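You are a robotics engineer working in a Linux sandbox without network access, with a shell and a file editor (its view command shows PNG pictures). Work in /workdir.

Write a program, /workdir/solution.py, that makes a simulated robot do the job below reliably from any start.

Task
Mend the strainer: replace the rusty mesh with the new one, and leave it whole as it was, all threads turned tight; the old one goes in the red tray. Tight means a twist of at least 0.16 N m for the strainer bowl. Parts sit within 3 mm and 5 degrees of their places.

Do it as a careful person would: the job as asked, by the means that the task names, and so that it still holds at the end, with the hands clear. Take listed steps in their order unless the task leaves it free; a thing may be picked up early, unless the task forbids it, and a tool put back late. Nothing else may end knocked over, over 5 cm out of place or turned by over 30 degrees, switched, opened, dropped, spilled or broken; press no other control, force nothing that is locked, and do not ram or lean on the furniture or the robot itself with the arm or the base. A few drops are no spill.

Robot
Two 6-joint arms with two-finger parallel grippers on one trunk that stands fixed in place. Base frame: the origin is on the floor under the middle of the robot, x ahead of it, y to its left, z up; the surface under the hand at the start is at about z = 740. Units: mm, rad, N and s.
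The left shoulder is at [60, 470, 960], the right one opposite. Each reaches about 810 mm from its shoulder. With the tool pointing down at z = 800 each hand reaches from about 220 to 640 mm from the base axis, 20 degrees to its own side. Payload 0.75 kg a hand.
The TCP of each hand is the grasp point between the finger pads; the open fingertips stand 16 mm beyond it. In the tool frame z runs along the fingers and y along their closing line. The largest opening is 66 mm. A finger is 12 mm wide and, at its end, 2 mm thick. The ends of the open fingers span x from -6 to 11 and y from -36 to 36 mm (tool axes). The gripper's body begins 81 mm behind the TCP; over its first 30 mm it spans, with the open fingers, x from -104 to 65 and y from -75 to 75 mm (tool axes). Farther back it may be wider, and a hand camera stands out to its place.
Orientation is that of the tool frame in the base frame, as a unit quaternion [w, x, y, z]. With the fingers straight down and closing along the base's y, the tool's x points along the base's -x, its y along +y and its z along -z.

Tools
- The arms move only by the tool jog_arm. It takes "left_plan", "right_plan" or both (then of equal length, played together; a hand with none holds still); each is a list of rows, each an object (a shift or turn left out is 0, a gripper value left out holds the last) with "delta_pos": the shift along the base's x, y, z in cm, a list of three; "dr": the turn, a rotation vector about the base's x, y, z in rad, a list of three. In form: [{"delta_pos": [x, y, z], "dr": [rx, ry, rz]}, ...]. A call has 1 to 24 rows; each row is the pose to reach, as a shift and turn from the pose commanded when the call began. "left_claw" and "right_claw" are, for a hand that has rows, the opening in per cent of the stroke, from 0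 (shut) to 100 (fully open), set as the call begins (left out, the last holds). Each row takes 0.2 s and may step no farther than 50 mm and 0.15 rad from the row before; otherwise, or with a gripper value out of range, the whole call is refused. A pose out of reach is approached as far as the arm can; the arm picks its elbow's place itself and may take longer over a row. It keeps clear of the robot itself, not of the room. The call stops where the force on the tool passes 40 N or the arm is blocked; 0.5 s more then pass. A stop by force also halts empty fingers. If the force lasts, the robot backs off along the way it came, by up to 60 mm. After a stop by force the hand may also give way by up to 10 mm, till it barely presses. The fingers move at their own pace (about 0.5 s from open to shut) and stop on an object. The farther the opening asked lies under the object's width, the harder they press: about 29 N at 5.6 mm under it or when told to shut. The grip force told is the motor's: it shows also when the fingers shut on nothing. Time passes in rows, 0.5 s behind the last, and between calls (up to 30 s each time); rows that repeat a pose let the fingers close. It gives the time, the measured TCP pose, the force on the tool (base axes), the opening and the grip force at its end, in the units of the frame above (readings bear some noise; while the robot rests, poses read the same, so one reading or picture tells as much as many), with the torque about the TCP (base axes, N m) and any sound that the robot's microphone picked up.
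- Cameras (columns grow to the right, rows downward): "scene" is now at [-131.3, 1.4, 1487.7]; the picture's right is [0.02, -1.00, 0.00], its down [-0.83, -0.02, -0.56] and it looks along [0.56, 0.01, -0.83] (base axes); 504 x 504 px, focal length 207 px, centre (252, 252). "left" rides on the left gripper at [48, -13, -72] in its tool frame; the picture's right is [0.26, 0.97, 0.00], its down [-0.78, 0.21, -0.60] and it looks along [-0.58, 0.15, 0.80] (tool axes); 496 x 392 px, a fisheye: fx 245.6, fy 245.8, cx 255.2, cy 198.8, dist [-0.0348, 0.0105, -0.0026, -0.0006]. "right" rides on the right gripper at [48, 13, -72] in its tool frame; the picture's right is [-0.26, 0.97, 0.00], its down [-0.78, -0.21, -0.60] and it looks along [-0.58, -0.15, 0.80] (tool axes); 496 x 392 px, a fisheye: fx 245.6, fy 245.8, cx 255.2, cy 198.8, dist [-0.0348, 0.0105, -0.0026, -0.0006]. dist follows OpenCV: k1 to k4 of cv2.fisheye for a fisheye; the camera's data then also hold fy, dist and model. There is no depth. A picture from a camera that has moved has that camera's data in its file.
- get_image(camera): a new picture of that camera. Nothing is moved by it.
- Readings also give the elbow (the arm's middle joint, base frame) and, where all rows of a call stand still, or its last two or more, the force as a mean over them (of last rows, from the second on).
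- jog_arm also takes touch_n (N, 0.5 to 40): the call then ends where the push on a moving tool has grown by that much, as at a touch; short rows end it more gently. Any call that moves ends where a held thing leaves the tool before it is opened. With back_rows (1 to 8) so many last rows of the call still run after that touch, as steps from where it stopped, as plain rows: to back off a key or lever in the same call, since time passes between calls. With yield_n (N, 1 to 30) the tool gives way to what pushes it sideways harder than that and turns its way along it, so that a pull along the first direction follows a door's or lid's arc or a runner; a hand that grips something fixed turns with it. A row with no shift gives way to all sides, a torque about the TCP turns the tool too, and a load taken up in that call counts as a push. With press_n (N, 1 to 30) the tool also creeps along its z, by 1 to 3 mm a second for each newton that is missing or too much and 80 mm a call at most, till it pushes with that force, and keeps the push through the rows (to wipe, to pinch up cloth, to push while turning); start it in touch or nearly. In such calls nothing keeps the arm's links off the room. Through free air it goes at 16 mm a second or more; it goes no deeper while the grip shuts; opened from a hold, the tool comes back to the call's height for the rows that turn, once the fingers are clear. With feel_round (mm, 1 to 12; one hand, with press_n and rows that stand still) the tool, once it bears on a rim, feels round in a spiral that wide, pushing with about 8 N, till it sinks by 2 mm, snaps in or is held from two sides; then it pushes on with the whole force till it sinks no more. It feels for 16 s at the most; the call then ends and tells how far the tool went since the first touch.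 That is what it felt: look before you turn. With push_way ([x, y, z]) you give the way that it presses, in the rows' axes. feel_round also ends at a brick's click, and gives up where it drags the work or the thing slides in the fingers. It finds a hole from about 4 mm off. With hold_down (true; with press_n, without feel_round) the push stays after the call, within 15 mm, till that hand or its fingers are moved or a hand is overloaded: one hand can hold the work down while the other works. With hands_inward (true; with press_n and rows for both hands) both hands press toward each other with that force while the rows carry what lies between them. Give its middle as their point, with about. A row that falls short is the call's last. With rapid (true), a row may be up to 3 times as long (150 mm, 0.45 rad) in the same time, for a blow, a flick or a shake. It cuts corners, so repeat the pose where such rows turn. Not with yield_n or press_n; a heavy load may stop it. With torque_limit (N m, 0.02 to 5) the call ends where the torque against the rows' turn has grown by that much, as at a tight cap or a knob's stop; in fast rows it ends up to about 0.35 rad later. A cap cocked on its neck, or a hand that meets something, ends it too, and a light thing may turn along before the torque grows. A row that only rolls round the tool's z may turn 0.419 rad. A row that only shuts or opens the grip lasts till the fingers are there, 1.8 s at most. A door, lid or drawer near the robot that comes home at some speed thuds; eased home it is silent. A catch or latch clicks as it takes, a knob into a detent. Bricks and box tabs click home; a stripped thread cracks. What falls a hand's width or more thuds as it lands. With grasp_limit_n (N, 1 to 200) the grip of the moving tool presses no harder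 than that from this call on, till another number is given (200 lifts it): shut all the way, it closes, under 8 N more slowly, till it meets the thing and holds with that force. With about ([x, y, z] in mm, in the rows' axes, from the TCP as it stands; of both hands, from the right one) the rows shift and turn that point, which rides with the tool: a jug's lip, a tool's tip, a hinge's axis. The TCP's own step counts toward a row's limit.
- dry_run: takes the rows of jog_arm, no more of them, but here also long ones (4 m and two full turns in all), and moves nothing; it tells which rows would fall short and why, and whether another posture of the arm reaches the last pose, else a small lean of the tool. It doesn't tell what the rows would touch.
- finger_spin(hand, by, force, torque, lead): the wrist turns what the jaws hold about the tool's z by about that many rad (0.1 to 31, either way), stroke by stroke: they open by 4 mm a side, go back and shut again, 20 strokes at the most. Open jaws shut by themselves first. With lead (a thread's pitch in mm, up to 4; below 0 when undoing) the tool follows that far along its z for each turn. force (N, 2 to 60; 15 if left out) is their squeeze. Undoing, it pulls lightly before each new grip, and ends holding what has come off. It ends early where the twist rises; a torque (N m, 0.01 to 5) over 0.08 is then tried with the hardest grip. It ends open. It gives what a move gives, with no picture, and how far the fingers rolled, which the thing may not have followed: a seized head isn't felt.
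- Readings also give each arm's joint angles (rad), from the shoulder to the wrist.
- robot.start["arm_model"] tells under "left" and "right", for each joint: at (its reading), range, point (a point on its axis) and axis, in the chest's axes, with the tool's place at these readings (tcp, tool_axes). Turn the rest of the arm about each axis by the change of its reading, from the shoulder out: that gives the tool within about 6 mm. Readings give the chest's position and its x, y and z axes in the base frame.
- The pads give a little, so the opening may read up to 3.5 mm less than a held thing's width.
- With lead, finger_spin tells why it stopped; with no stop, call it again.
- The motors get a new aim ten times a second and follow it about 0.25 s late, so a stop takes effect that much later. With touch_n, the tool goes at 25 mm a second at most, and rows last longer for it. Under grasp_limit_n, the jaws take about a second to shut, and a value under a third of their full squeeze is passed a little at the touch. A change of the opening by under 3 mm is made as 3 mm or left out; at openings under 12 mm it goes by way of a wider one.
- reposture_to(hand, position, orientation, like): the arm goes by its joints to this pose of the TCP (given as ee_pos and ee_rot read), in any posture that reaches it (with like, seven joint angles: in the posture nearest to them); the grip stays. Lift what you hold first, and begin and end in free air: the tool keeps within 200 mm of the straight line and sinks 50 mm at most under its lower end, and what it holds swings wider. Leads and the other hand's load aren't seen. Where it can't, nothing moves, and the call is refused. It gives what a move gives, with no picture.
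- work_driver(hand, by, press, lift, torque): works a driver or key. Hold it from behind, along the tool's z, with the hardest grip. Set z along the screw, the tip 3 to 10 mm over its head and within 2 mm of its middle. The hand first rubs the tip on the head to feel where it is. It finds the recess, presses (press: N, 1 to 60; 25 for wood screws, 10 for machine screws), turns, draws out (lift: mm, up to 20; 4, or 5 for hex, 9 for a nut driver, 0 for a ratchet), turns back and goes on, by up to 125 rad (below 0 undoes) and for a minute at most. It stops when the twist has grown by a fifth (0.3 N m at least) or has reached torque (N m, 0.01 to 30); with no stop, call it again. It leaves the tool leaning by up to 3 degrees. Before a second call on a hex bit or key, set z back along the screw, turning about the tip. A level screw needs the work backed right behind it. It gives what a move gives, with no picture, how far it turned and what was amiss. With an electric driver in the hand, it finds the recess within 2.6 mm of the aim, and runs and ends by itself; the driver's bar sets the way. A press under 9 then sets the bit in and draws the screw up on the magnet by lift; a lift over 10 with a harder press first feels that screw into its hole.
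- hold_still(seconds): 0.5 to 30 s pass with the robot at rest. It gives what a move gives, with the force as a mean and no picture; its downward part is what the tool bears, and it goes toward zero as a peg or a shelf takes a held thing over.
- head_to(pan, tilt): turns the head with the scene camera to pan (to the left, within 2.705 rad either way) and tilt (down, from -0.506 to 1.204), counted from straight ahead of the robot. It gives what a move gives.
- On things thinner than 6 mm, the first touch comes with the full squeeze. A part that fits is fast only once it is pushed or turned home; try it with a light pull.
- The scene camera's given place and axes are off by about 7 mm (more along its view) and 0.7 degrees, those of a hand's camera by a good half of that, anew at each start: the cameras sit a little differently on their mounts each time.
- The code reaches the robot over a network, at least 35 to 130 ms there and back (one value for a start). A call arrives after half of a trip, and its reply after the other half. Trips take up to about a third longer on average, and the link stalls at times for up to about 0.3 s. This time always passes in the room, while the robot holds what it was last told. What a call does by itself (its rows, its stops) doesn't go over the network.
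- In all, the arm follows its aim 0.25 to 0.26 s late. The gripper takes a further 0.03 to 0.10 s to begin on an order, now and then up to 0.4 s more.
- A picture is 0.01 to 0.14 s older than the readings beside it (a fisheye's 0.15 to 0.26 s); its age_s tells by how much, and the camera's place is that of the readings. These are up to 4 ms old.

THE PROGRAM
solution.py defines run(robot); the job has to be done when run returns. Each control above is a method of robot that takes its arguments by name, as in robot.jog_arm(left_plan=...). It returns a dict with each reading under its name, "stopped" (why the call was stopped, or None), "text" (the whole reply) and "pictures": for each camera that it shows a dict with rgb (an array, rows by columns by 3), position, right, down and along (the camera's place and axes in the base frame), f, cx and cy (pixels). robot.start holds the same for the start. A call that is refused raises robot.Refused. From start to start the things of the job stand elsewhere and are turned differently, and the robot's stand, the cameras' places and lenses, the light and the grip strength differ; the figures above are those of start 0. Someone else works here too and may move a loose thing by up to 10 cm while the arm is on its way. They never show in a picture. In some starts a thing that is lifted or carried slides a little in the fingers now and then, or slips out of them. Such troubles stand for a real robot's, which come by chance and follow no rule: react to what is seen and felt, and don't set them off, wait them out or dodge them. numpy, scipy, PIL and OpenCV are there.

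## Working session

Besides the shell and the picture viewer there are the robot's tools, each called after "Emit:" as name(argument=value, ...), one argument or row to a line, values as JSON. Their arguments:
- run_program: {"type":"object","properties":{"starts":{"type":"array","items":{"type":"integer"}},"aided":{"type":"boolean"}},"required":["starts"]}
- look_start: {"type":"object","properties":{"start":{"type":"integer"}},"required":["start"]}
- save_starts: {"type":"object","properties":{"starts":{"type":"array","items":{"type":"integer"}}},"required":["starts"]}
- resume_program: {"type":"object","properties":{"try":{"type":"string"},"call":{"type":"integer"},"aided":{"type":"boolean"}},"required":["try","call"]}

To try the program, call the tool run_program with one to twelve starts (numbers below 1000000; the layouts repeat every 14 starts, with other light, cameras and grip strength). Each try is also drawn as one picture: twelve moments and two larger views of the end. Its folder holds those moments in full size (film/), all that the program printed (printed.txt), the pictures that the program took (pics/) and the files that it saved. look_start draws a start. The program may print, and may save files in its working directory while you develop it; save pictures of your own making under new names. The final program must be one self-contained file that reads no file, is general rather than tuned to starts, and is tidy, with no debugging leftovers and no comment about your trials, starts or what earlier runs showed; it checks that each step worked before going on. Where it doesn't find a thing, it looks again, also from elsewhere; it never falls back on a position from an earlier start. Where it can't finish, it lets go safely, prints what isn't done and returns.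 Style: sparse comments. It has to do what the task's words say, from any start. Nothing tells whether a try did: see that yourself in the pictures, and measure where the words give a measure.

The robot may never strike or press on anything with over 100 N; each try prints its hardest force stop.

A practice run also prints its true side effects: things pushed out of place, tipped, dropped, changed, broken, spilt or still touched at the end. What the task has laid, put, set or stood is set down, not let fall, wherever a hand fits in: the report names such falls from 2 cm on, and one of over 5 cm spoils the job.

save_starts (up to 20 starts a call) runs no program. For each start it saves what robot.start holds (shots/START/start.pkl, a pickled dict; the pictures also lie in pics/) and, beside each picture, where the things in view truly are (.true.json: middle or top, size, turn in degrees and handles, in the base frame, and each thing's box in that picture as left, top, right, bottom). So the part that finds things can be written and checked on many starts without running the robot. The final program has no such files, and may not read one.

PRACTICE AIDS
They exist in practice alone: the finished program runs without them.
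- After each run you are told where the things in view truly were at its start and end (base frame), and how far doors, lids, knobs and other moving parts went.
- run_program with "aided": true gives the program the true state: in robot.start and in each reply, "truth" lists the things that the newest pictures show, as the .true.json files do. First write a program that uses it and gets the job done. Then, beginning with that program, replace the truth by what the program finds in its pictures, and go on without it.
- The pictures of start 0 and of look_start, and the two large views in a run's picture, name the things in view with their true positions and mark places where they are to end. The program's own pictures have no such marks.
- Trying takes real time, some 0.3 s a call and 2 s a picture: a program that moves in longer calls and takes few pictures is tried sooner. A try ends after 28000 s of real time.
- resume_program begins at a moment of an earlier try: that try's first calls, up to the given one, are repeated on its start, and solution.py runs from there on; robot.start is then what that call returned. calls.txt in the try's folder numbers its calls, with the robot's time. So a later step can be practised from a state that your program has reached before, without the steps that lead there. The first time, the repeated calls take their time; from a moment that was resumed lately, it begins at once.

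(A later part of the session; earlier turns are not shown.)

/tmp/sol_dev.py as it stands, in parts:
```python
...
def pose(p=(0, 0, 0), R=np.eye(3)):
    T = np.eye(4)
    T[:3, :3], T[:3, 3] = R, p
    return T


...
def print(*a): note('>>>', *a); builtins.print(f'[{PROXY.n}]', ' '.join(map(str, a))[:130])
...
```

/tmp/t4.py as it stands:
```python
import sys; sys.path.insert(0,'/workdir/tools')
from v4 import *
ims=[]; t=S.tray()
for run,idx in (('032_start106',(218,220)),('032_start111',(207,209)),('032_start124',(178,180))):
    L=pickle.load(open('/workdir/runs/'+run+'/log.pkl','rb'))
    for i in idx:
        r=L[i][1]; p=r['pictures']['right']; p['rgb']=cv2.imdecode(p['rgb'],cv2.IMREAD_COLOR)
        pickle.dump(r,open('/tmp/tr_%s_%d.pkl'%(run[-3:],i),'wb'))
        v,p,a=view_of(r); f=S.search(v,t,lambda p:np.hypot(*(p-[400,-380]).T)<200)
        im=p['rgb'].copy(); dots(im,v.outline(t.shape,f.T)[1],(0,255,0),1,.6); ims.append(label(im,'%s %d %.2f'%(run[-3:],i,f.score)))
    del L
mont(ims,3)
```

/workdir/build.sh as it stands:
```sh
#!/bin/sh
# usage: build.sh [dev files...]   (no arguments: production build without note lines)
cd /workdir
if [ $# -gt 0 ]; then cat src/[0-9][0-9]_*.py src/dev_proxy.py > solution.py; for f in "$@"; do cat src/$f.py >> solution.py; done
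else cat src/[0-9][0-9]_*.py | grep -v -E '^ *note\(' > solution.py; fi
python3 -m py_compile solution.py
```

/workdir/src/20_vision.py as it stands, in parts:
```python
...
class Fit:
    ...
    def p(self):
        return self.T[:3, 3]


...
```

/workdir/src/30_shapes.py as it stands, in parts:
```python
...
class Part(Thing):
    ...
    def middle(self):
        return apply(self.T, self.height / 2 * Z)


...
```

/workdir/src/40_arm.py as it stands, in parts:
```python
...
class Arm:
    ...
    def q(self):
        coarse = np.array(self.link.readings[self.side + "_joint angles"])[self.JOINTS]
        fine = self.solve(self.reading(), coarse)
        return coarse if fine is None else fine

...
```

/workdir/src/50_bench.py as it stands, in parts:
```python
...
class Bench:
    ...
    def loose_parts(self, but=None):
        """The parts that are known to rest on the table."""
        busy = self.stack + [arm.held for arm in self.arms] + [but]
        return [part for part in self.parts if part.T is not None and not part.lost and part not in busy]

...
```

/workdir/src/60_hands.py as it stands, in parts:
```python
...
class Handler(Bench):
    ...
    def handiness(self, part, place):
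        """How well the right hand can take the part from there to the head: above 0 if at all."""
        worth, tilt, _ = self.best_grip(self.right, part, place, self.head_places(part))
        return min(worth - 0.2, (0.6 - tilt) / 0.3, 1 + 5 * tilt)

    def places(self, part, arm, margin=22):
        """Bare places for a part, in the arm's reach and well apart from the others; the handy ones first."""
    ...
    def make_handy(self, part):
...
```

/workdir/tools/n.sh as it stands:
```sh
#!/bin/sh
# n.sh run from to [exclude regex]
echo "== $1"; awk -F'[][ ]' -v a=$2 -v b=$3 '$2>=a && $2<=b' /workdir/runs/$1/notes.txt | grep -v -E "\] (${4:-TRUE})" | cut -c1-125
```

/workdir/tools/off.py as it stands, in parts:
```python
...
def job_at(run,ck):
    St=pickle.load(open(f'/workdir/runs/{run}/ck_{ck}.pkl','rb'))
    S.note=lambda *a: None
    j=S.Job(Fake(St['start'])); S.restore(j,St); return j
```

```bash
cd /workdir; tools/n.sh 049_start344 310 365 'TRUE|align|head|rel' | cut -c1-110 | head -40; cat /tmp/p0.log /tmp/p1.log | cut -c1-330
```

```text
== 049_start344
[310 484s] ===== screwing on the bowl
[310 484s] >>> While screwing on the bowl: slip.
[311 486s] lifted 1.98
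[311 486s] park [ 290. -160.  740.] 0 0.75 False
[313 491s] held [ 3.5  1.5 98.6] [ -1.5  -3.7 -57.2] 0.296
[314 493s] down 18 0.0449
[315 495s] down 9 0.435
[316 496s] down 0 6.69
[320 500s] bowl [ 286.8 -180.3  755.2] [-2.4  1.  57.2] 0.391 0.367
[320 500s] >>> While screwing on the bowl: the bowl is not where it was.
[325 507s] search bowl [ 290.  -160.   786.5] [ 296.1 -125.4  767.2] [-0.1 -1.  -0. ] 0.68
[328 521s] search bowl [ 293.6 -171.8  767.1] [ 296.2 -125.5  766.9] [-0.1 -1.   0. ] 0.652
[331 535s] search bowl [ 340. -230.  740.] [256.5 -26.  762.7] [-1.  -0.2 -0. ] 0.325
[334 549s] search bowl [340. -70. 740.] [ 295.5 -125.9  767.5] [-0.1 -1.  -0. ] 0.572
[337 565s] search bowl [ 293.1 -172.3  767.2] [ 296.1 -125.4  767.1] [-0.1 -1.   0. ] 0.697
[337 565s] erect bowl right 2.04 (0.62 0 0.28)
[341 586s] bowl [ 291.8 -132.5  766.1] [ -2.9 -57.2  -1.5] 0.717 0.703
[343 588s] bowl [ 290.9 -132.9  768. ] [ -2.4 -57.2  -3. ] 0.7 0.674
[345 590s] bowl [ 290.2 -132.2  764.7] [ -3.5 -57.2   1.8] 0.626 0.593
[347 592s] bowl [ 290.2 -132.6  764.4] [ -3.3 -57.1   3.2] 0.586 0.555
[349 594s] gripped 48.4
[350 594s] held [47.2 -0.2 46.2] [-45.   -0.3 -35.5] 0.616
[351 597s] park [ 290. -160.  740.] 0.7 0.75 False
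[354 608s] held [47.7 -0.6 46.2] [-46.    0.9 -34.2] 0.642
[355 610s] down 18 -0.507
[356 612s] down 9 -0.968
[357 614s] down 0 1.03
[358 616s] down -3 3.99
[362 621s] bowl [ 291.4 -166.7  742.2] [ 1.1  0.9 57.3] 0.664 0.619
[362 621s] grip bowl 1 0.21 0
[365 625s] bowl [ 293.2 -162.2  742.9] [ 0.9  0.2 57.3] 0.795 0.752
035_start196 kee:r16,r83,r81,r16
035_start198 
035_start201 
035_start203 
035_start205 
035_start208 
0 72
035_start197 kee:r16 XX neither hand can get at the keeper [ 758. -328.] d317 ax[ 0.5 -0.8 -0.5]
035_start199 
035_start202 
035_start204 
035_start207 
035_start209 new:l54,l36,l4,l4,l8 XX the new mesh cannot be brought within th [332. 173.] d345 ax[-1. -0.  0.]
2 72
```

```bash
cd /workdir && ./build.sh none && sed '/^rng=/,$d' tools/plan.py > /tmp/t4.py && cat >> /tmp/t4.py <<'E'
import glob
run='035_start209'; cks=sorted(int(f.split('_')[-1][:-4]) for f in glob.glob(f'/workdir/runs/{run}/ck_*'))
j=job_at(run,cks[8]); part=j.new; print([(p.name,np.round(p.middle[:2])) for p in j.loose_parts()],j.H[:2,3],j.ground.front)
part.T=S.pose([332,173,740]); S.note=lambda *a: print(*[np.round(x,2) if isinstance(x,(float,np.ndarray)) else x for x in a])
for m in (22,0): print(m,[(int(q[0]),int(q[1]),float(round(j.handiness(part,q),1))) for q in j.places(part,j.left,m)[:14]])
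try: j.make_handy(part)
except S.Trouble as e: print(e)
E
python3 /tmp/t4.py
```

```text
[('rusty mesh', array([ 479., -407.])), ('new mesh', array([421.,  75.])), ('keeper', array([370., -40.])), ('bowl', array([ 572., -279.])), ('cover', array([ 391., -239.]))] [ 514.4 -119.6] 245.0
22 [(630, 100, -2.3), (530, 400, -11.5), (390, 480, -12.4), (470, 460, -12.9), (410, 480, -12.7), (330, 480, -11.5), (490, 460, -13.3), (430, 480, -13.1), (510, 440, -12.8), (330, 500, -12.5), (350, 500, -12.8), (450, 480, -13.4), (370, 500, -13.0), (530, 420, -12.4)]
0 [(330, -140, 0.8), (450, 20, 0.8), (470, 0, 0.7), (470, 20, 0.7), (330, 60, 0.8), (490, 20, 0.7), (510, 20, 0.6), (470, 40, 0.8), (530, 20, 0.4), (470, -20, -0.1), (490, 0, 0.1), (550, 20, 0.1), (550, 0, -0.4), (330, 220, -0.3)]
```

```bash
cd /workdir && wc -l src/*.py && cat build.sh && ls keep runs | head -100
```

```text
    83 src/10_geometry.py
   489 src/20_vision.py
   136 src/30_shapes.py
   281 src/40_arm.py
   303 src/50_bench.py
   279 src/60_hands.py
   414 src/70_job.py
    61 src/dev_base.py
    81 src/dev_proxy.py
     1 src/none.py
    23 src/x1.py
    16 src/x2.py
    24 src/x3.py
    19 src/x4.py
    14 src/x5.py
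     7 src/x6.py
     6 src/x7.py
  2237 total
#!/bin/sh
# usage: build.sh [dev files...]   (no arguments: production build without note lines)
cd /workdir
if [ $# -gt 0 ]; then cat src/[0-9][0-9]_*.py src/dev_proxy.py > solution.py; for f in "$@"; do cat src/$f.py >> solution.py; done
else cat src/[0-9][0-9]_*.py | grep -v -E '^ *note\(' > solution.py; fi
python3 -m py_compile solution.py
keep:
src_024
src_031
src_032
src_033
src_034
src_035
src_036
src_038
src_041
src_046
src_before032

runs:
002_start12
004_start0
005_start0
006_start0
006_start6
007_start1
007_start10
007_start18
007_start7
008_start0
009_start0
010_start0
011_start0
012_start0
013_start5
013_start7
014_start5
015_start5
016_start5
017_start5
018_start5
019_start5
020_start5
021_start5
022_start5
023_start5
024_start5
025_start0
025_start1
025_start3
025_start7
026_start3
027_start0
028_start1
029_start1
029_start3
030_start100
030_start102
030_start104
030_start106
030_start107
030_start109
030_start110
030_start111
031_start104
031_start108
031_start112
031_start113
031_start115
031_start117
031_start119
031_start124
031_start130
031_start135
032_start106
032_start108
032_start111
032_start113
032_start115
032_start119
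032_start124
032_start130
033_start140
033_start142
033_start144
033_start145
033_start147
033_start149
033_start151
033_start152
034_start140
034_start142
034_start144
034_start147
034_start149
034_start152
034_start153
034_start155
035_start196
035_start197
035_start198
035_start199
035_start201
035_start202
035_start203
035_start204
```

```bash
cd /workdir && cat src/10_geometry.py src/20_vision.py src/30_shapes.py
```

```text
"""Mend the strainer: take it apart, swap the rusty mesh for the new one, rebuild it."""
import contextlib
import copy
import itertools
import math
import operator

import cv2
import numpy as np
from scipy.spatial.transform import Rotation

X, Y, Z = np.eye(3)
TABLE = 740.0


class Trouble(Exception):
    """A step did not work."""


class Stopped(Trouble):
    """A move ended early."""


def turn(vector):
    return Rotation.from_rotvec(vector).as_matrix()


def turn_of(R):
    return Rotation.from_matrix(R).as_rotvec()


def unit(v):
    return v / (np.linalg.norm(v, axis=-1, keepdims=True) + 1e-12)


def heading(yaw):
    return np.array([math.cos(yaw), math.sin(yaw), 0.0])


def bearing(v):
    return math.atan2(v[1], v[0])


def wrap(angle, period=2 * math.pi):
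    return (angle + period / 2) % period - period / 2


def between(a, b):
    """The least turn that takes direction a to direction b, as a rotation vector."""
    axis = np.cross(a, b)
    return unit(axis) * math.atan2(np.linalg.norm(axis), a @ b)


def pose(p=(0, 0, 0), R=np.eye(3)):
    T = np.eye(4)
    T[:3, :3], T[:3, 3] = R, p
    return T


def inverse(T):
    return pose(-T[:3, :3].T @ T[:3, 3], T[:3, :3].T)


def apply(T, points):
    return np.asarray(points, float) @ T[:3, :3].T + T[:3, 3]


def shifted(T, step):
    return pose(step) @ T


def attitude(yaw, tilt=0.0):
    """Tool axes: fingers down, then swung outward by tilt toward the heading yaw."""
    return turn(yaw * Z) @ turn(-tilt * Y) @ np.diag([-1.0, 1.0, -1.0])


def aligned(T, axis=Z):
    """T, turned the least way that lays its z along axis."""
    return pose(T[:3, 3], turn(between(T[:3, 2], axis)) @ T[:3, :3])


def flat(v):
    return math.hypot(v[0], v[1])


# ---------------------------------------------------------------- shapes and edge fitting

class Shape:
    """Edges and solids of a thing about its z axis.

    rims: (r, z); walls: (r, z0, z1), opaque drums; glass: clear drums;
    rings: closed polygons; boxes: (low corner, high corner), which only hide edges.
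    """

    def __init__(self, rims=(), walls=(), glass=(), rings=(), boxes=()):
        self.rims, self.walls, self.glass = list(rims), list(walls), list(glass)
        self.rings, self.boxes = list(rings), list(boxes)
        self.fixed = [self.circle(r, z) for r, z in self.rims]
        self.fixed += [self.line(a, b) for ring in self.rings for a, b in zip(ring, np.roll(ring, 1, axis=0))]

    @staticmethod
    def circle(r, z):
        n = max(12, int(math.pi * r))
        a = np.arange(n) * 2 * math.pi / n
        return (np.c_[r * np.cos(a), r * np.sin(a), np.full(n, z)],
                np.c_[-np.sin(a), np.cos(a), np.zeros(n)] * 2 * math.pi * r / n)

    @staticmethod
    def line(a, b):
        a, b = np.array(a, float), np.array(b, float)
        n = max(2, int(np.linalg.norm(b - a) / 3))
        return a + np.outer((np.arange(n) + 0.5) / n, b - a), np.tile((b - a) / n, (n, 1))

    def carrying(self, other, height=0.0):
        up = height * Z
        return Shape(self.rims + [(r, z + height) for r, z in other.rims],
                     self.walls + [(r, a + height, b + height) for r, a, b in other.walls],
                     self.glass + [(r, a + height, b + height) for r, a, b in other.glass],
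                     self.rings + [ring + up for ring in other.rings],
                     self.boxes + [(lo + up, hi + up) for lo, hi in other.boxes])

    def edges(self, eye):
        """Edge points that show from eye, and the step along the edge at each."""
        lines = list(self.fixed)
        for r, z0, z1 in self.walls + self.glass:
            if flat(eye) > r * 1.05:
                for side in (-1, 1):
                    foot = r * heading(bearing(eye) + side * math.acos(r / flat(eye)))
                    lines.append(self.line(foot + z0 * Z, foot + z1 * Z))
        points, steps = (np.concatenate(part) for part in zip(*lines))
        seen = ~self.hides(eye, points, -0.3)
        return points[seen], steps[seen]

    def hides(self, eye, points, margin):
        d = points - eye
        d = np.where(np.abs(d) < 1e-9, 1e-9, d)
        hidden = np.zeros(len(points), bool)
        a, b = (d[:, :2] ** 2).sum(1), d[:, :2] @ eye[:2]
        for r, z0, z1 in self.walls:
            disc = b * b - a * (eye[:2] @ eye[:2] - (r + margin) ** 2)
            root = np.sqrt(np.maximum(disc, 0))
            u, v = (z0 - margin - eye[2]) / d[:, 2], (z1 + margin - eye[2]) / d[:, 2]
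            enter = np.maximum(np.maximum((-b - root) / a, np.minimum(u, v)), 0)
            leave = np.minimum(np.minimum((-b + root) / a, np.maximum(u, v)), 1)
            hidden |= (disc > 0) & (leave > enter)
        for lo, hi in self.boxes:
            u, v = (lo - margin - eye) / d, (hi + margin - eye) / d
            enter = np.maximum(np.minimum(u, v).max(1), 0)
            hidden |= np.minimum(np.maximum(u, v).min(1), 1) > enter
        return hidden


class View:
    """A picture with its camera's pose."""

    BINS = 12

    def __init__(self, picture, T=None):
        self.lens = picture
        self.rgb = cv2.GaussianBlur(np.asarray(picture["rgb"], np.float32), (0, 0), 0.7)
        self.size = np.array(self.rgb.shape[1::-1])
        self.T = self.given(picture) if T is None else T
        self.open = np.ones(self.rgb.shape[:2], np.uint8)
        if "dist" in picture:
            v, u = np.indices(self.open.shape)
            self.open[np.hypot(u - picture["cx"], v - picture["cy"]) > 1.02 * picture["f"]] = 0
        self.open[:3] = self.open[-3:] = self.open[:, :3] = self.open[:, -3:] = 0
        self._response, self._tints = None, {}

    @staticmethod
    def given(picture):
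        u, _, v = np.linalg.svd(np.array([picture[k] for k in ("right", "down", "along")]).T)
        return pose(picture["position"], u @ v)

    def within(self, frame):
        view = copy.copy(self)
        view.T = inverse(frame) @ self.T
        return view

    def of(self, thing):
        """The view in which to look for a thing: for a mesh, with its holes filled in."""
        if thing.shape is not TUBE:
            return self
        view = copy.copy(self)
        view.rgb, view._response = cv2.morphologyEx(self.rgb, cv2.MORPH_CLOSE, np.ones((5, 5))), None
        return view

    @property
    def eye(self):
        return self.T[:3, 3]

    def stretch(self, angle):
        k, a2 = self.lens["dist"], angle * angle
        return 1 + a2 * (k[0] + a2 * (k[1] + a2 * (k[2] + a2 * k[3])))

    def project(self, points):
        q = (points - self.eye) @ self.T[:3, :3]
        if "dist" in self.lens:
            r = np.hypot(q[..., 0], q[..., 1]) + 1e-9
            angle = np.minimum(np.arctan2(r, q[..., 2]), 1.6)
            scale = angle * self.stretch(angle) / r
        else:
            scale = 1 / np.maximum(q[..., 2], 1e-3)
        lens = self.lens
        return (q[..., :2] * scale[..., None] * [lens["f"], lens.get("fy", lens["f"])]
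                + [lens["cx"], lens["cy"]])

    def ray(self, uv):
        lens = self.lens
        xy = (np.asarray(uv, float) - [lens["cx"], lens["cy"]]) / [lens["f"], lens.get("fy", lens["f"])]
        r = np.linalg.norm(xy, axis=-1, keepdims=True) + 1e-9
        angle = np.arctan(r)
        if "dist" in lens:
            for _ in range(8):
                angle = r / self.stretch(angle)
        return np.concatenate([np.sin(angle) * xy / r, np.cos(angle)], -1) @ self.T[:3, :3].T

    def on_level(self, uv, z):
        d = self.ray(uv)
        return self.eye + d * (z - self.eye[2]) / np.minimum(d[..., 2:], -1e-3)

    def pixel(self, uv):
        q = np.clip(np.rint(uv), 0, self.size - 1).astype(int)
        return q[..., 1], q[..., 0]

    def shows(self, uv):
        return self.open[self.pixel(uv)] > 0

    def colour(self, uv):
        uv = np.asarray(uv, np.float32)
        return cv2.remap(self.rgb, uv[..., 0], uv[..., 1], cv2.INTER_LINEAR,
                         borderMode=cv2.BORDER_REPLICATE)

    def unblocked(self, points, blockers, margin):
        """Whether the lines of sight to points pass the blockers, given as (shape, pose)."""
        seen = np.ones(len(points), bool)
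        for shape, T in blockers:
            back = inverse(T)
            seen &= ~shape.hides(apply(back, self.eye), apply(back, points), margin)
        return seen

    def outline(self, shape, T, blockers=()):
        """Model points of the visible edges, their pixels, normals and weights."""
        points, steps = shape.edges(apply(inverse(T), self.eye))
        world = apply(T, points)
        uv = self.project(world)
        along = (self.project(apply(T, points + 0.05 * steps)) - uv) / 0.05
        seen = self.shows(uv) & self.unblocked(world, blockers, 1.0)
        weight = np.minimum(np.linalg.norm(along, axis=1) / 4, 1.5)
        return points[seen], uv[seen], (unit(along)[:, ::-1] * [-1, 1])[seen], weight[seen]

    def crossings(self, uv, normal, span, keep=4):
        """The clearest edges across each normal: their offsets and strengths (0 to 1)."""
        s = np.arange(-span - 1.5, span + 1.6, 0.5)
        across = uv[:, None] + s[None, :, None] * normal[:, None]
        tangent = (normal[:, ::-1] * [-1, 1])[:, None]
        profile = sum(self.colour(across + k * tangent) for k in (-1.5, 0, 1.5)) / 3
        slope = np.linalg.norm(profile[:, 2:] - profile[:, :-2], axis=2)
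        a, b, c = slope[:, :-2], slope[:, 1:-1], slope[:, 2:]
        floor = 2.5 + 0.03 * profile[:, 2:-2].mean(2)
        strength = np.where((b > a) & (b >= c), b ** 3 / (b ** 3 + floor ** 3), 0)
        offset = s[2:-2] + np.clip(0.25 * (a - c) / np.minimum(a - 2 * b + c, -1e-6), -0.5, 0.5)
        best = np.argsort(-strength, axis=1)[:, :keep]
        return np.take_along_axis(offset, best, 1), np.take_along_axis(strength, best, 1)

    def response(self):
        """For each edge direction, a smooth map of how well the picture shows such an edge."""
        if self._response is None:
            gx, gy = (cv2.Sobel(self.rgb, cv2.CV_32F, dx, 1 - dx) / 8 for dx in (1, 0))
            xx, xy, yy = (cv2.GaussianBlur((a * b).sum(2), (0, 0), 0.8)
                          for a, b in ((gx, gx), (gx, gy), (gy, gy)))
            energy = xx + yy
            norm = energy + 0.5 * cv2.GaussianBlur(energy, (0, 0), 3) + (2.5 + 0.03 * self.rgb.mean(2)) ** 2
            maps = []
            for k in range(self.BINS):
                c, s = math.cos(k * 2 * math.pi / self.BINS), math.sin(k * 2 * math.pi / self.BINS)
                match = np.maximum(((xx - yy) * c + 2 * xy * s) / (energy + 1e-6), 0)
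                maps.append(cv2.GaussianBlur(match ** 2 * energy / norm * self.open, (0, 0), 1.0))
            self._response = np.array(maps)
        return self._response

    def slide(self, uv, normal, weight, shifts):
        """Edge support for an outline at each of several pixel shifts."""
        bins = np.rint(np.arctan2(normal[:, 1], normal[:, 0]) * self.BINS / math.pi).astype(int)
        rows, cols = self.pixel(uv[None] + shifts[:, None])
        return self.response()[bins % self.BINS, rows, cols] @ weight / (weight.sum() + 5)

    def tint(self, thing):
        if thing.tint not in self._tints:
            mask = (thing.tint(self.rgb) * self.open).astype(np.float32)
            self._tints[thing.tint] = cv2.GaussianBlur(mask, (0, 0), 0.6)
        return self._tints[thing.tint]

    def tinted(self, tint, marks, shifts):
        """How well the better half of the marks fall on the tint, at each pixel shift."""
        values = tint[self.pixel(self.project(marks)[None] + shifts[:, None])]
        return np.sort(values, 1)[:, len(marks) // 2:].mean(1)


class Fit:
    """score: the share of the outline that lies on edges; weakest: that share in the worst direction."""

    def __init__(self, T=np.eye(4), score=0.0, weakest=0.0):
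        self.T, self.score, self.weakest = T, score, weakest

    @property
    def p(self):
        return self.T[:3, 3]


SCORE = operator.attrgetter("score")


def refine(view, shape, T, spread, prior=None, blockers=(), blur=3.0):
    """Draw a shape's pose onto the picture's edges.

    spread: how far the pose may stray from the prior, as three turns about the
    shape's own axes and three shifts along the world's.
    """
    prior = T if prior is None else prior
    stiff = 1 / np.asarray(spread, float) ** 2
    for sigma in [s for s in (5.0, 3.0, 2.0, 1.3, 0.9, 0.7) if s <= blur]:
        points, uv, normal, weight = view.outline(shape, T, blockers)
        if len(points) < 8:
            return Fit(T)
        offset, strength = view.crossings(uv, normal, math.ceil(3 * sigma))
        world = apply(T, points)
        moves = [np.cross(T[:3, k], world - T[:3, 3]) for k in range(3)] + list(np.eye(3))
        J = np.stack([((view.project(world + 1e-3 * m) - uv) * normal).sum(1) / 1e-3 for m in moves], 1)
        strayed = np.r_[turn_of(prior[:3, :3].T @ T[:3, :3]), T[:3, 3] - prior[:3, 3]]
        step = np.zeros(6)
        for _ in range(4):
            like = strength * np.exp(-0.5 * ((offset - (J @ step)[:, None]) / sigma) ** 2)
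            share = like / (like.sum(1, keepdims=True) + 0.25) * weight[:, None] / (1 + sigma) ** 2
            step = np.linalg.solve(J.T @ (J * share.sum(1)[:, None]) + np.diag(stiff),
                                   J.T @ (share * offset).sum(1) - stiff * strayed)
        T = pose(T[:3, 3] + step[3:], T[:3, :3] @ turn(step[:3]))
    support = weight * (strength * np.exp(-0.5 * (offset - (J @ step)[:, None]) ** 2)).max(1)
    shares = np.linalg.solve((normal.T * weight) @ normal + 2.5 * np.eye(2), (normal.T * support) @ normal)
    return Fit(T, support.sum() / (weight.sum() + 5), np.linalg.eigvals(shares).real.min())


def pixel_grid(radius, step):
    a = np.arange(-(radius // step), radius // step + 1) * step
    grid = np.stack(np.meshgrid(a, a), -1).reshape(-1, 2)
    return grid[np.hypot(*grid.T) <= radius]


def sweep(view, thing, guesses, radius, blockers=(), tint=None, keep=4):
    """The likeliest poses within radius (mm, level) of the guesses, by sliding their outlines."""
    found = []
    for T in guesses:
        _, uv, normal, weight = view.outline(thing.shape, T, blockers)
        if len(uv) < 8:
            continue
        marks = apply(T, thing.marks)
        anchor = marks.mean(0)
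        scale = view.lens["f"] / np.linalg.norm(anchor - view.eye)
        shifts = pixel_grid(radius * scale + 2, 2 if radius * scale > 12 else 1)
        thin = slice(None, None, 1 + len(uv) // 160)
        support = view.slide(uv[thin], normal[thin], weight[thin], shifts)
        if tint is not None:
            support = support * view.tinted(tint, marks, shifts)
        for _ in range(3 if len(guesses) < 20 else 1):
            k = support.argmax()
            moved = view.on_level(view.project(anchor) + shifts[k], anchor[2]) - anchor
            found.append((support[k], shifted(T, moved)))
            support = np.where(np.hypot(*(shifts - shifts[k]).T) < 5, -1, support)
< truncated lines 369-395 >
...f a thing last seen at T; it counts as moved only where the picture shows that clearly."""
    spread = [lean, lean, min(thing.spin, 0.05), 2, 2, 2.5]
    fit = max((refine(view, thing.shape, T, spread, blockers=blockers, blur=blur) for blur in (2, 5)),
              key=SCORE)
    for radius in radii:
        moved = track(view, thing, T, radius, blockers, lean)
        if moved.weakest > fit.weakest + 0.06 and moved.score > fit.score:
            fit = moved
        if fit.score > 0.6:
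            break
    return fit


def search(view, thing, allowed, blockers=()):
    """A thing's pose at any allowed place on the table, in any way that it can rest."""
    tint = view.tint(thing)
    pixels = np.argwhere(tint > 0.5)[:, ::-1]
    guesses = []
    for rest in thing.rests:
        anchor = apply(rest, thing.marks.mean(0))
        cells = np.unique(np.rint(view.on_level(pixels, anchor[2])[:, :2] / 40), axis=0) * 40
        cells = cells[np.any([allowed(cells + corner[:2]) for corner in rectangle(12, 12, 0)], 0)]
        guesses += [shifted(rest, np.r_[cell - anchor[:2], 0]) for cell in cells]

    def judged(fit, trust=1.0):
        middle = apply(fit.T, [thing.height / 2 * Z])
        possible = allowed(middle[:, :2]) & view.unblocked(middle, blockers, 3.0)
        return Fit(fit.T, trust * fit.weakest * likeness(view, thing, fit.T) * possible[0])

    fits = [judged(polish(view, thing, [T], [0.04, 0.04, thing.spin, 10, 10, 6] if abs(T[2, 2]) > 0.9 else
                          [0.2, 0.02, thing.spin, 10, 10, 6], blockers))
            for T in sweep(view, thing, guesses, 30, blockers, tint, keep=10 + len(guesses) // 22)]
    fallen = max((fit for fit in fits if abs(fit.T[2, 2]) < 0.2), key=SCORE, default=Fit())
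    if thing.height > 60 and 0.35 < fallen.score < 0.7:
        fits += [judged(track(view, thing, T, 8, blockers, lean=0.15), 0.95) for T in propped(thing, fallen.T)]
    return max(fits, key=SCORE, default=Fit())


def propped(thing, T):
    """Poses like the lying pose T, either way round and with either end raised, as on the edge of a board."""
    middle = pose(thing.height / 2 * Z)
    return [shifted(T @ middle @ pose(R=turn(flip * X) @ turn(pitch * Y)) @ inverse(middle), 5 * Z)
            for flip in (0, math.pi) for pitch in (-0.2, 0.2)]


def contrast(view, hull):
    """The step in colour across the faintest stretch of a closed outline."""
    loop = np.r_[hull, hull[:1]]
    along = np.r_[0, np.cumsum(np.linalg.norm(np.diff(loop, axis=0), axis=1))]
    border = np.stack([np.interp(np.arange(40) * along[-1] / 40, along, side) for side in loop.T], 1)
    pairs = border + np.multiply.outer([-3.5, 3.5], unit(border - border.mean(0)))
    inner, outer = np.log(view.colour(pairs) + 15)
    step = np.where(view.shows(pairs).all(0), np.minimum(np.abs(outer - inner).max(1), 0.3), 0.2)
    return np.mean([np.roll(step, k) for k in range(6)], 0).min()


def likeness(view, thing, T):
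    """From 0 to 1: the thing is well in view at T, has its tint, and stands out from what is round it."""
    uv = view.project(apply(T, thing.shape.edges(apply(inverse(T), view.eye))[0]))
    hull = cv2.convexHull(uv.astype(np.float32))[:, 0]
    around = hull + 5 * unit(hull - hull.mean(0))
    inside = view.tinted(view.tint(thing), apply(T, thing.marks), np.zeros((1, 2)))[0]
    if thing.tint is not anything:
        distinct = 1.15 - view.tint(thing)[view.pixel(around)].mean()
    else:
        distinct = (0.85 if T[2, 2] > 0.9 else 0.55) + 2.7 * contrast(view, hull)
    return min(1, 0.3 + inside) * min(1, distinct) * min(1, 0.25 + view.shows(uv).mean())


def blue(rgb):
    r, g, b = cv2.split(rgb)
    return (b > 1.7 * r + 5) & (b > 1.2 * g)


def red(rgb):
    r, g, b = cv2.split(rgb)
    return (r > 1.55 * g + 8) & (g < 1.3 * b + 8)


def red_speck(rgb):
    _, labels, stats, _ = cv2.connectedComponentsWithStats(red(rgb).astype(np.uint8))
    return stats[labels, cv2.CC_STAT_AREA] < 1800


def anything(rgb):
    return np.ones(rgb.shape[:2], bool)


class Ground:
    """A map of where the table is bare: the smooth, warm or green areas round things that stand on it.

    room: each cell's distance from what is not bare; depth: from what stands at the back.
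    """

    CELL, SIZE = 5.0, (136, 280)
    CORNER = np.array([170.0, -700.0, TABLE])

    def __init__(self, view, drums):
        self.points = self.CORNER + self.CELL * np.indices((*self.SIZE, 1))[..., 0].transpose(1, 2, 0)
        shade = np.log(view.colour(view.project(self.points)) + 15)
        slope = np.hypot(*(cv2.Sobel(shade, cv2.CV_32F, dx, 1 - dx) / 8 for dx in (1, 0))).max(2)
        gap = np.min([np.linalg.norm(self.points - place, axis=2) - radius for place, radius in drums], 0)
        near = (gap > 10) & (gap < 110)
        blueness = shade[..., 2] - shade[..., :2].max(2)
        light = shade.max(2)
        plain = ((slope < 0.07) & (blueness < np.percentile(blueness[near], 65) + 0.09)
                 & (light > np.percentile(light[near], 65) - 0.7) & (gap > -20))
        plain = cv2.morphologyEx(plain.astype(np.uint8), cv2.MORPH_OPEN, np.ones((3, 3)))
        count, labels = cv2.connectedComponents(plain, connectivity=4)
        wanted = np.bincount(labels[near & (plain > 0)], minlength=count) > 150
        bare = cv2.morphologyEx(wanted[labels].astype(np.uint8), cv2.MORPH_CLOSE, np.ones((7, 7)))
        before = cv2.morphologyEx(np.maximum.accumulate(bare[::-1])[::-1].copy(), cv2.MORPH_CLOSE, np.ones((1, 41)))
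        self.room = self.CELL * cv2.distanceTransform(np.pad(bare, 1), cv2.DIST_L2, 5)[1:-1, 1:-1]
        self.depth = self.CELL * cv2.distanceTransform(before, cv2.DIST_L2, 5)
        self.front, self.side = self.points[bare > 0, :2].min(0, initial=400)

    def open_at(self, places, overhang=0.0):
        """Whether places lie on the table, a hand's half width from whatever stands to its right."""
        return (places[:, 0] > self.front - overhang) & (places[:, 1] > self.side + 60)


# ---------------------------------------------------------------- the fingers in the picture

def finger_corners(width, side):
    """Tool-frame corners of a finger's outline: root, the tip's two ends, the back."""
    corners = np.array([[-23.35, 5.68, -45], [-2.06, 0, 16], [8.17, 0.14, 16], [13.02, 12.57, -10]])
    return (corners + [0, width / 2, 0]) * [1, side, 1]


def mask_fingers(view, tool, width):
    for side in (-1, 1):
        root, low, high, back = finger_corners(width, side)
        chain = [low + 1.6 * (root - low), low, high, high + 2.6 * (back - high),
                 np.array([10, side * (width / 2 + 70), -70]), low + 1.6 * (root - low)]
        border = np.concatenate([np.linspace(a, b, 8) for a, b in zip(chain, chain[1:])])
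        polygon = [np.rint(view.project(apply(tool, border))).astype(np.int32)]
        cv2.fillPoly(view.open, polygon, 0)
        cv2.polylines(view.open, polygon, True, 0, 4)


def find_mount(pictures, nominal, width):
    """The camera's true pose in the tool frame, from the outline of the fingers."""
    points, steps = [], []
    for side in (-1, 1):
        root, low, high, back = finger_corners(width, side)
        for a, b, start, end, n in ((high, low, 0.2, 0.8, 8), (low, root, 0.04, 1, 24), (back, high, 0, 0.95, 16)):
            points.append(a + np.outer(np.linspace(start, end, n), b - a))
            steps.append(np.tile(side * unit(b - a), (n, 1)))
    points, steps = np.concatenate(points), np.concatenate(steps)
    view = View(pictures[0], nominal)
    view.rgb = np.mean([View(p).rgb.max(2) for p in pictures], 0)

    def outline():
        uv = view.project(points)
        return uv, unit(view.project(points + 0.1 * steps) - uv)[:, ::-1] * [-1, 1]

    normal = outline()[1]
    a = np.arange(-12, 12.1, 1.5)
    grid = np.stack(np.meshgrid(a, a, a), -1).reshape(-1, 3)
    uv = view.project(points[None] - grid[:, None])
    contrast = np.log((view.colour(uv + 3 * normal) + 10) / (view.colour(uv - 3 * normal) + 10))
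    view.T = shifted(nominal, grid[np.clip(contrast, -0.6, 0.6).mean(1).argmax()])
    stiff = 0.5 / np.array([0.005] * 3 + [4.0] * 3) ** 2
    for span in (8, 6, 4, 3, 2, 2):
        uv, normal = outline()
        s = np.arange(-span - 0.5, span + 0.6, 0.5)
        profile = view.colour(uv[:, None] + s[None, :, None] * normal[:, None])
        rise = np.maximum(profile[:, 2:] - profile[:, :-2], 0)
        peak = (rise / (profile[:, :-2] + 10)).argmax(1)
        rise = rise ** 3 * (np.abs(np.arange(rise.shape[1]) - peak[:, None]) <= 4) + 1e-9
        offset = rise @ s[1:-1] / rise.sum(1)
        moves = [np.cross(points - view.eye, axis) for axis in np.eye(3)] + list(-np.eye(3))
        J = np.stack([((view.project(points + 1e-3 * m) - uv) * normal).sum(1) / 1e-3 for m in moves], 1)
        w = (rise.max(1) > 500) / (1 + (offset / (0.3 * span)) ** 2)
        strayed = np.r_[turn_of(view.T[:3, :3] @ nominal[:3, :3].T), view.eye - nominal[:3, 3]]
        step = np.linalg.solve(J.T @ (J * w[:, None]) + np.diag(stiff), J.T @ (w * offset) - stiff * strayed)
        view.T = pose(view.eye + step[3:], turn(step[:3]) @ view.T[:3, :3])
    return view.T


# ---------------------------------------------------------------- the things (mm, from each one's foot)

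def rectangle(a, b, z, x=0.0):
    return np.array([[x + a, b, z], [x - a, b, z], [x - a, -b, z], [x + a, -b, z]], float)


def octagon(r, z):
    return np.array([r * heading(k * math.pi / 4) + z * Z for k in range(8)])


def box(low, high):
    return np.array(low, float), np.array(high, float)


def on_axis(z0, z1):
    return np.outer(np.linspace(z0, z1, 8), Z)


def standing(period=0.0):
    """Poses upright on the table, through one period of the thing's turn."""
    return [pose(TABLE * Z, turn(yaw * Z)) for yaw in np.arange(0, period + 0.01, 0.2)]


def upended(height):
    return [pose((TABLE + height) * Z, turn(math.pi * X))]


def lying(radius, pitch=0.0, period=2 * math.pi):
    """Poses on its side, with the thing's x pointing up."""
    return [pose((TABLE + radius) * Z, turn(yaw * Z) @ turn((pitch - math.pi / 2) * Y))
            for yaw in np.arange(0, period, math.pi / 8)]


class Thing:
    """marks: points that show its tint; rests: the ways in which it can rest on the table."""

    def __init__(self, name, shape, tint, marks, rests, radius, height, turns=(0.0,), spin=1e-3):
        self.name, self.shape, self.tint, self.marks, self.rests = name, shape, tint, marks, rests
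        self.radius, self.height, self.turns, self.spin = radius, height, turns, spin
        self.T = None


class Part(Thing):
    """A part of the strainer.

    seat, loose, entry, clear: its foot's height on the head when home, when only set on,
    where it begins to fit, and when free.
    level: that height now, while it is on the head.
    hold: the height on it that the fingertips reach down to; width: its width there.
    waist: the height and width at which it is taken when it has fallen over.
    """

    def __init__(self, *thing, seat, loose, entry, clear, hold, width, waist, snaps=False, **options):
        super().__init__(*thing, **options)
        self.seat, self.loose, self.entry, self.clear = seat, loose, entry, clear
        self.level, self.hold, self.width, self.waist, self.snaps = seat, hold, width, waist, snaps
        self.lying_pitch = math.acos(self.rests[-1][2, 2])
        self.lost = self.stuck = False
        self.failures = []

    def doubt(self):
        """Have the part looked for anew; a place where it twice could not be taken is then passed over."""
        self.lost = True
        self.failures.append(self.middle)

    @property
    def upright(self):
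        return self.T[2, 2] > 0.9

    @property
    def span(self):
        return self.width if self.upright else self.waist[1]

    @property
    def middle(self):
        return apply(self.T, self.height / 2 * Z)


PLATE, SEAT = 16.0, 58.0
BODY = Shape(rims=[(31, SEAT), (31, 24.5)], walls=[(31, 24.5, SEAT)],
             rings=[rectangle(84.6, 59.5, PLATE), rectangle(85, 60, 0),
                    rectangle(6.1, 21, 51, 46.7), rectangle(6.1, 21, 51, -46.7)],
             boxes=[box((-84.6, -59.5, 0), (84.6, 59.5, PLATE)), box((-58, -9, 28), (58, 9, 46)),
                    box((56, -13, 24), (75, 13, 50)), box((-75, -13, 24), (-56, 13, 50)),
                    box((40.6, -21, 0), (52.8, 21, 51)), box((-52.8, -21, 0), (-40.6, 21, 51))])
BARE = BODY.carrying(Shape(rims=[(20.8, SEAT), (20.1, 67), (11, 68.3), (3.96, 119)],
                           walls=[(11, SEAT, 68.3), (3.96, 68.3, 119)], glass=[(20.1, SEAT, 67)]))
TUBE = Shape(rims=[(15, 52.3), (11.55, 52.3), (15, 0)], walls=[(14.4, 0, 52.3)])
HAT = Shape(rims=[(15.05, 4.2), (15.05, 0), (4.2, 0), (8.7, 4.2), (8.3, 17)],
            walls=[(15.05, 0, 4.2), (8.7, 4.2, 16)])
JAR = Shape(rims=[(25, 74.3), (25, 12), (25, 0)], walls=[(15, 79.4, 93), (22.5, 0.5, 73)], glass=[(25, 0, 74.3)],
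            rings=[octagon(16.3, 93), octagon(16.3, 79.4)])
SLEEVE = Shape(rims=[(29, 0), (29, 97.5), (27, 101), (10.4, 101), (10.3, 116)],
               walls=[(29, 0, 97.5), (10.4, 101, 115)], boxes=[box((-19, -19, 90), (19, 19, 101))])
DISH = Shape(rings=[rectangle(65, 55, 30), rectangle(61, 51, 30)])


def mesh(name):
    return Part(name, TUBE, anything, on_axis(10, 52), standing() + lying(15, period=math.pi), 15, 52.3,
                seat=SEAT, loose=SEAT, entry=68.3, clear=119, hold=32.6, width=28.8, waist=(38, 28.8))


def keeper():
    return Part("keeper", HAT, red_speck, on_axis(3, 14), standing() + upended(17) + lying(13.5, -0.47), 15, 17,
                seat=110.3, loose=111.3, entry=119, clear=119, hold=7.3, width=16.8, waist=(2, 29), snaps=True)


def bowl():
    return Part("bowl", JAR, anything, on_axis(10, 90), standing(0.7) + lying(25), 25, 93, turns=(-0.26, 0, 0.26),
                spin=0.15, seat=SEAT, loose=64.5, entry=67, clear=128, hold=48.6, width=48.8, waist=(54, 48.8))


def cover():
    return Part("cover", SLEEVE, blue, np.r_[on_axis(20, 95), octagon(18, 101)], standing() + lying(29), 29, 116,
                seat=SEAT, loose=59, entry=132.3, clear=151, hold=104.6, width=20.4, waist=(111, 20.4), snaps=True)


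def tray():
    return Thing("tray", DISH, red, np.r_[rectangle(45, 35, 18), rectangle(25, 20, 18)], standing(math.pi),
                 85, 30, spin=0.15)


def head(stack):
    """The head as it looks with these parts on it."""
    shape, top, tint, marks = BARE, 119, anything, on_axis(30, 90)
    for part in stack:
        top = max(top, part.level + part.height)
        if part.shape is SLEEVE:
            shape, tint, marks = BODY.carrying(SLEEVE, part.level), blue, part.marks + SEAT * Z
        elif part.shape is JAR:
            shape = BODY.carrying(Shape(JAR.rims[:1], JAR.walls, JAR.glass), part.level)
        else:
            shape = shape.carrying(part.shape, part.level)
    return Thing("head", shape, tint, marks, standing(math.pi), 104, top, spin=0.1)
```

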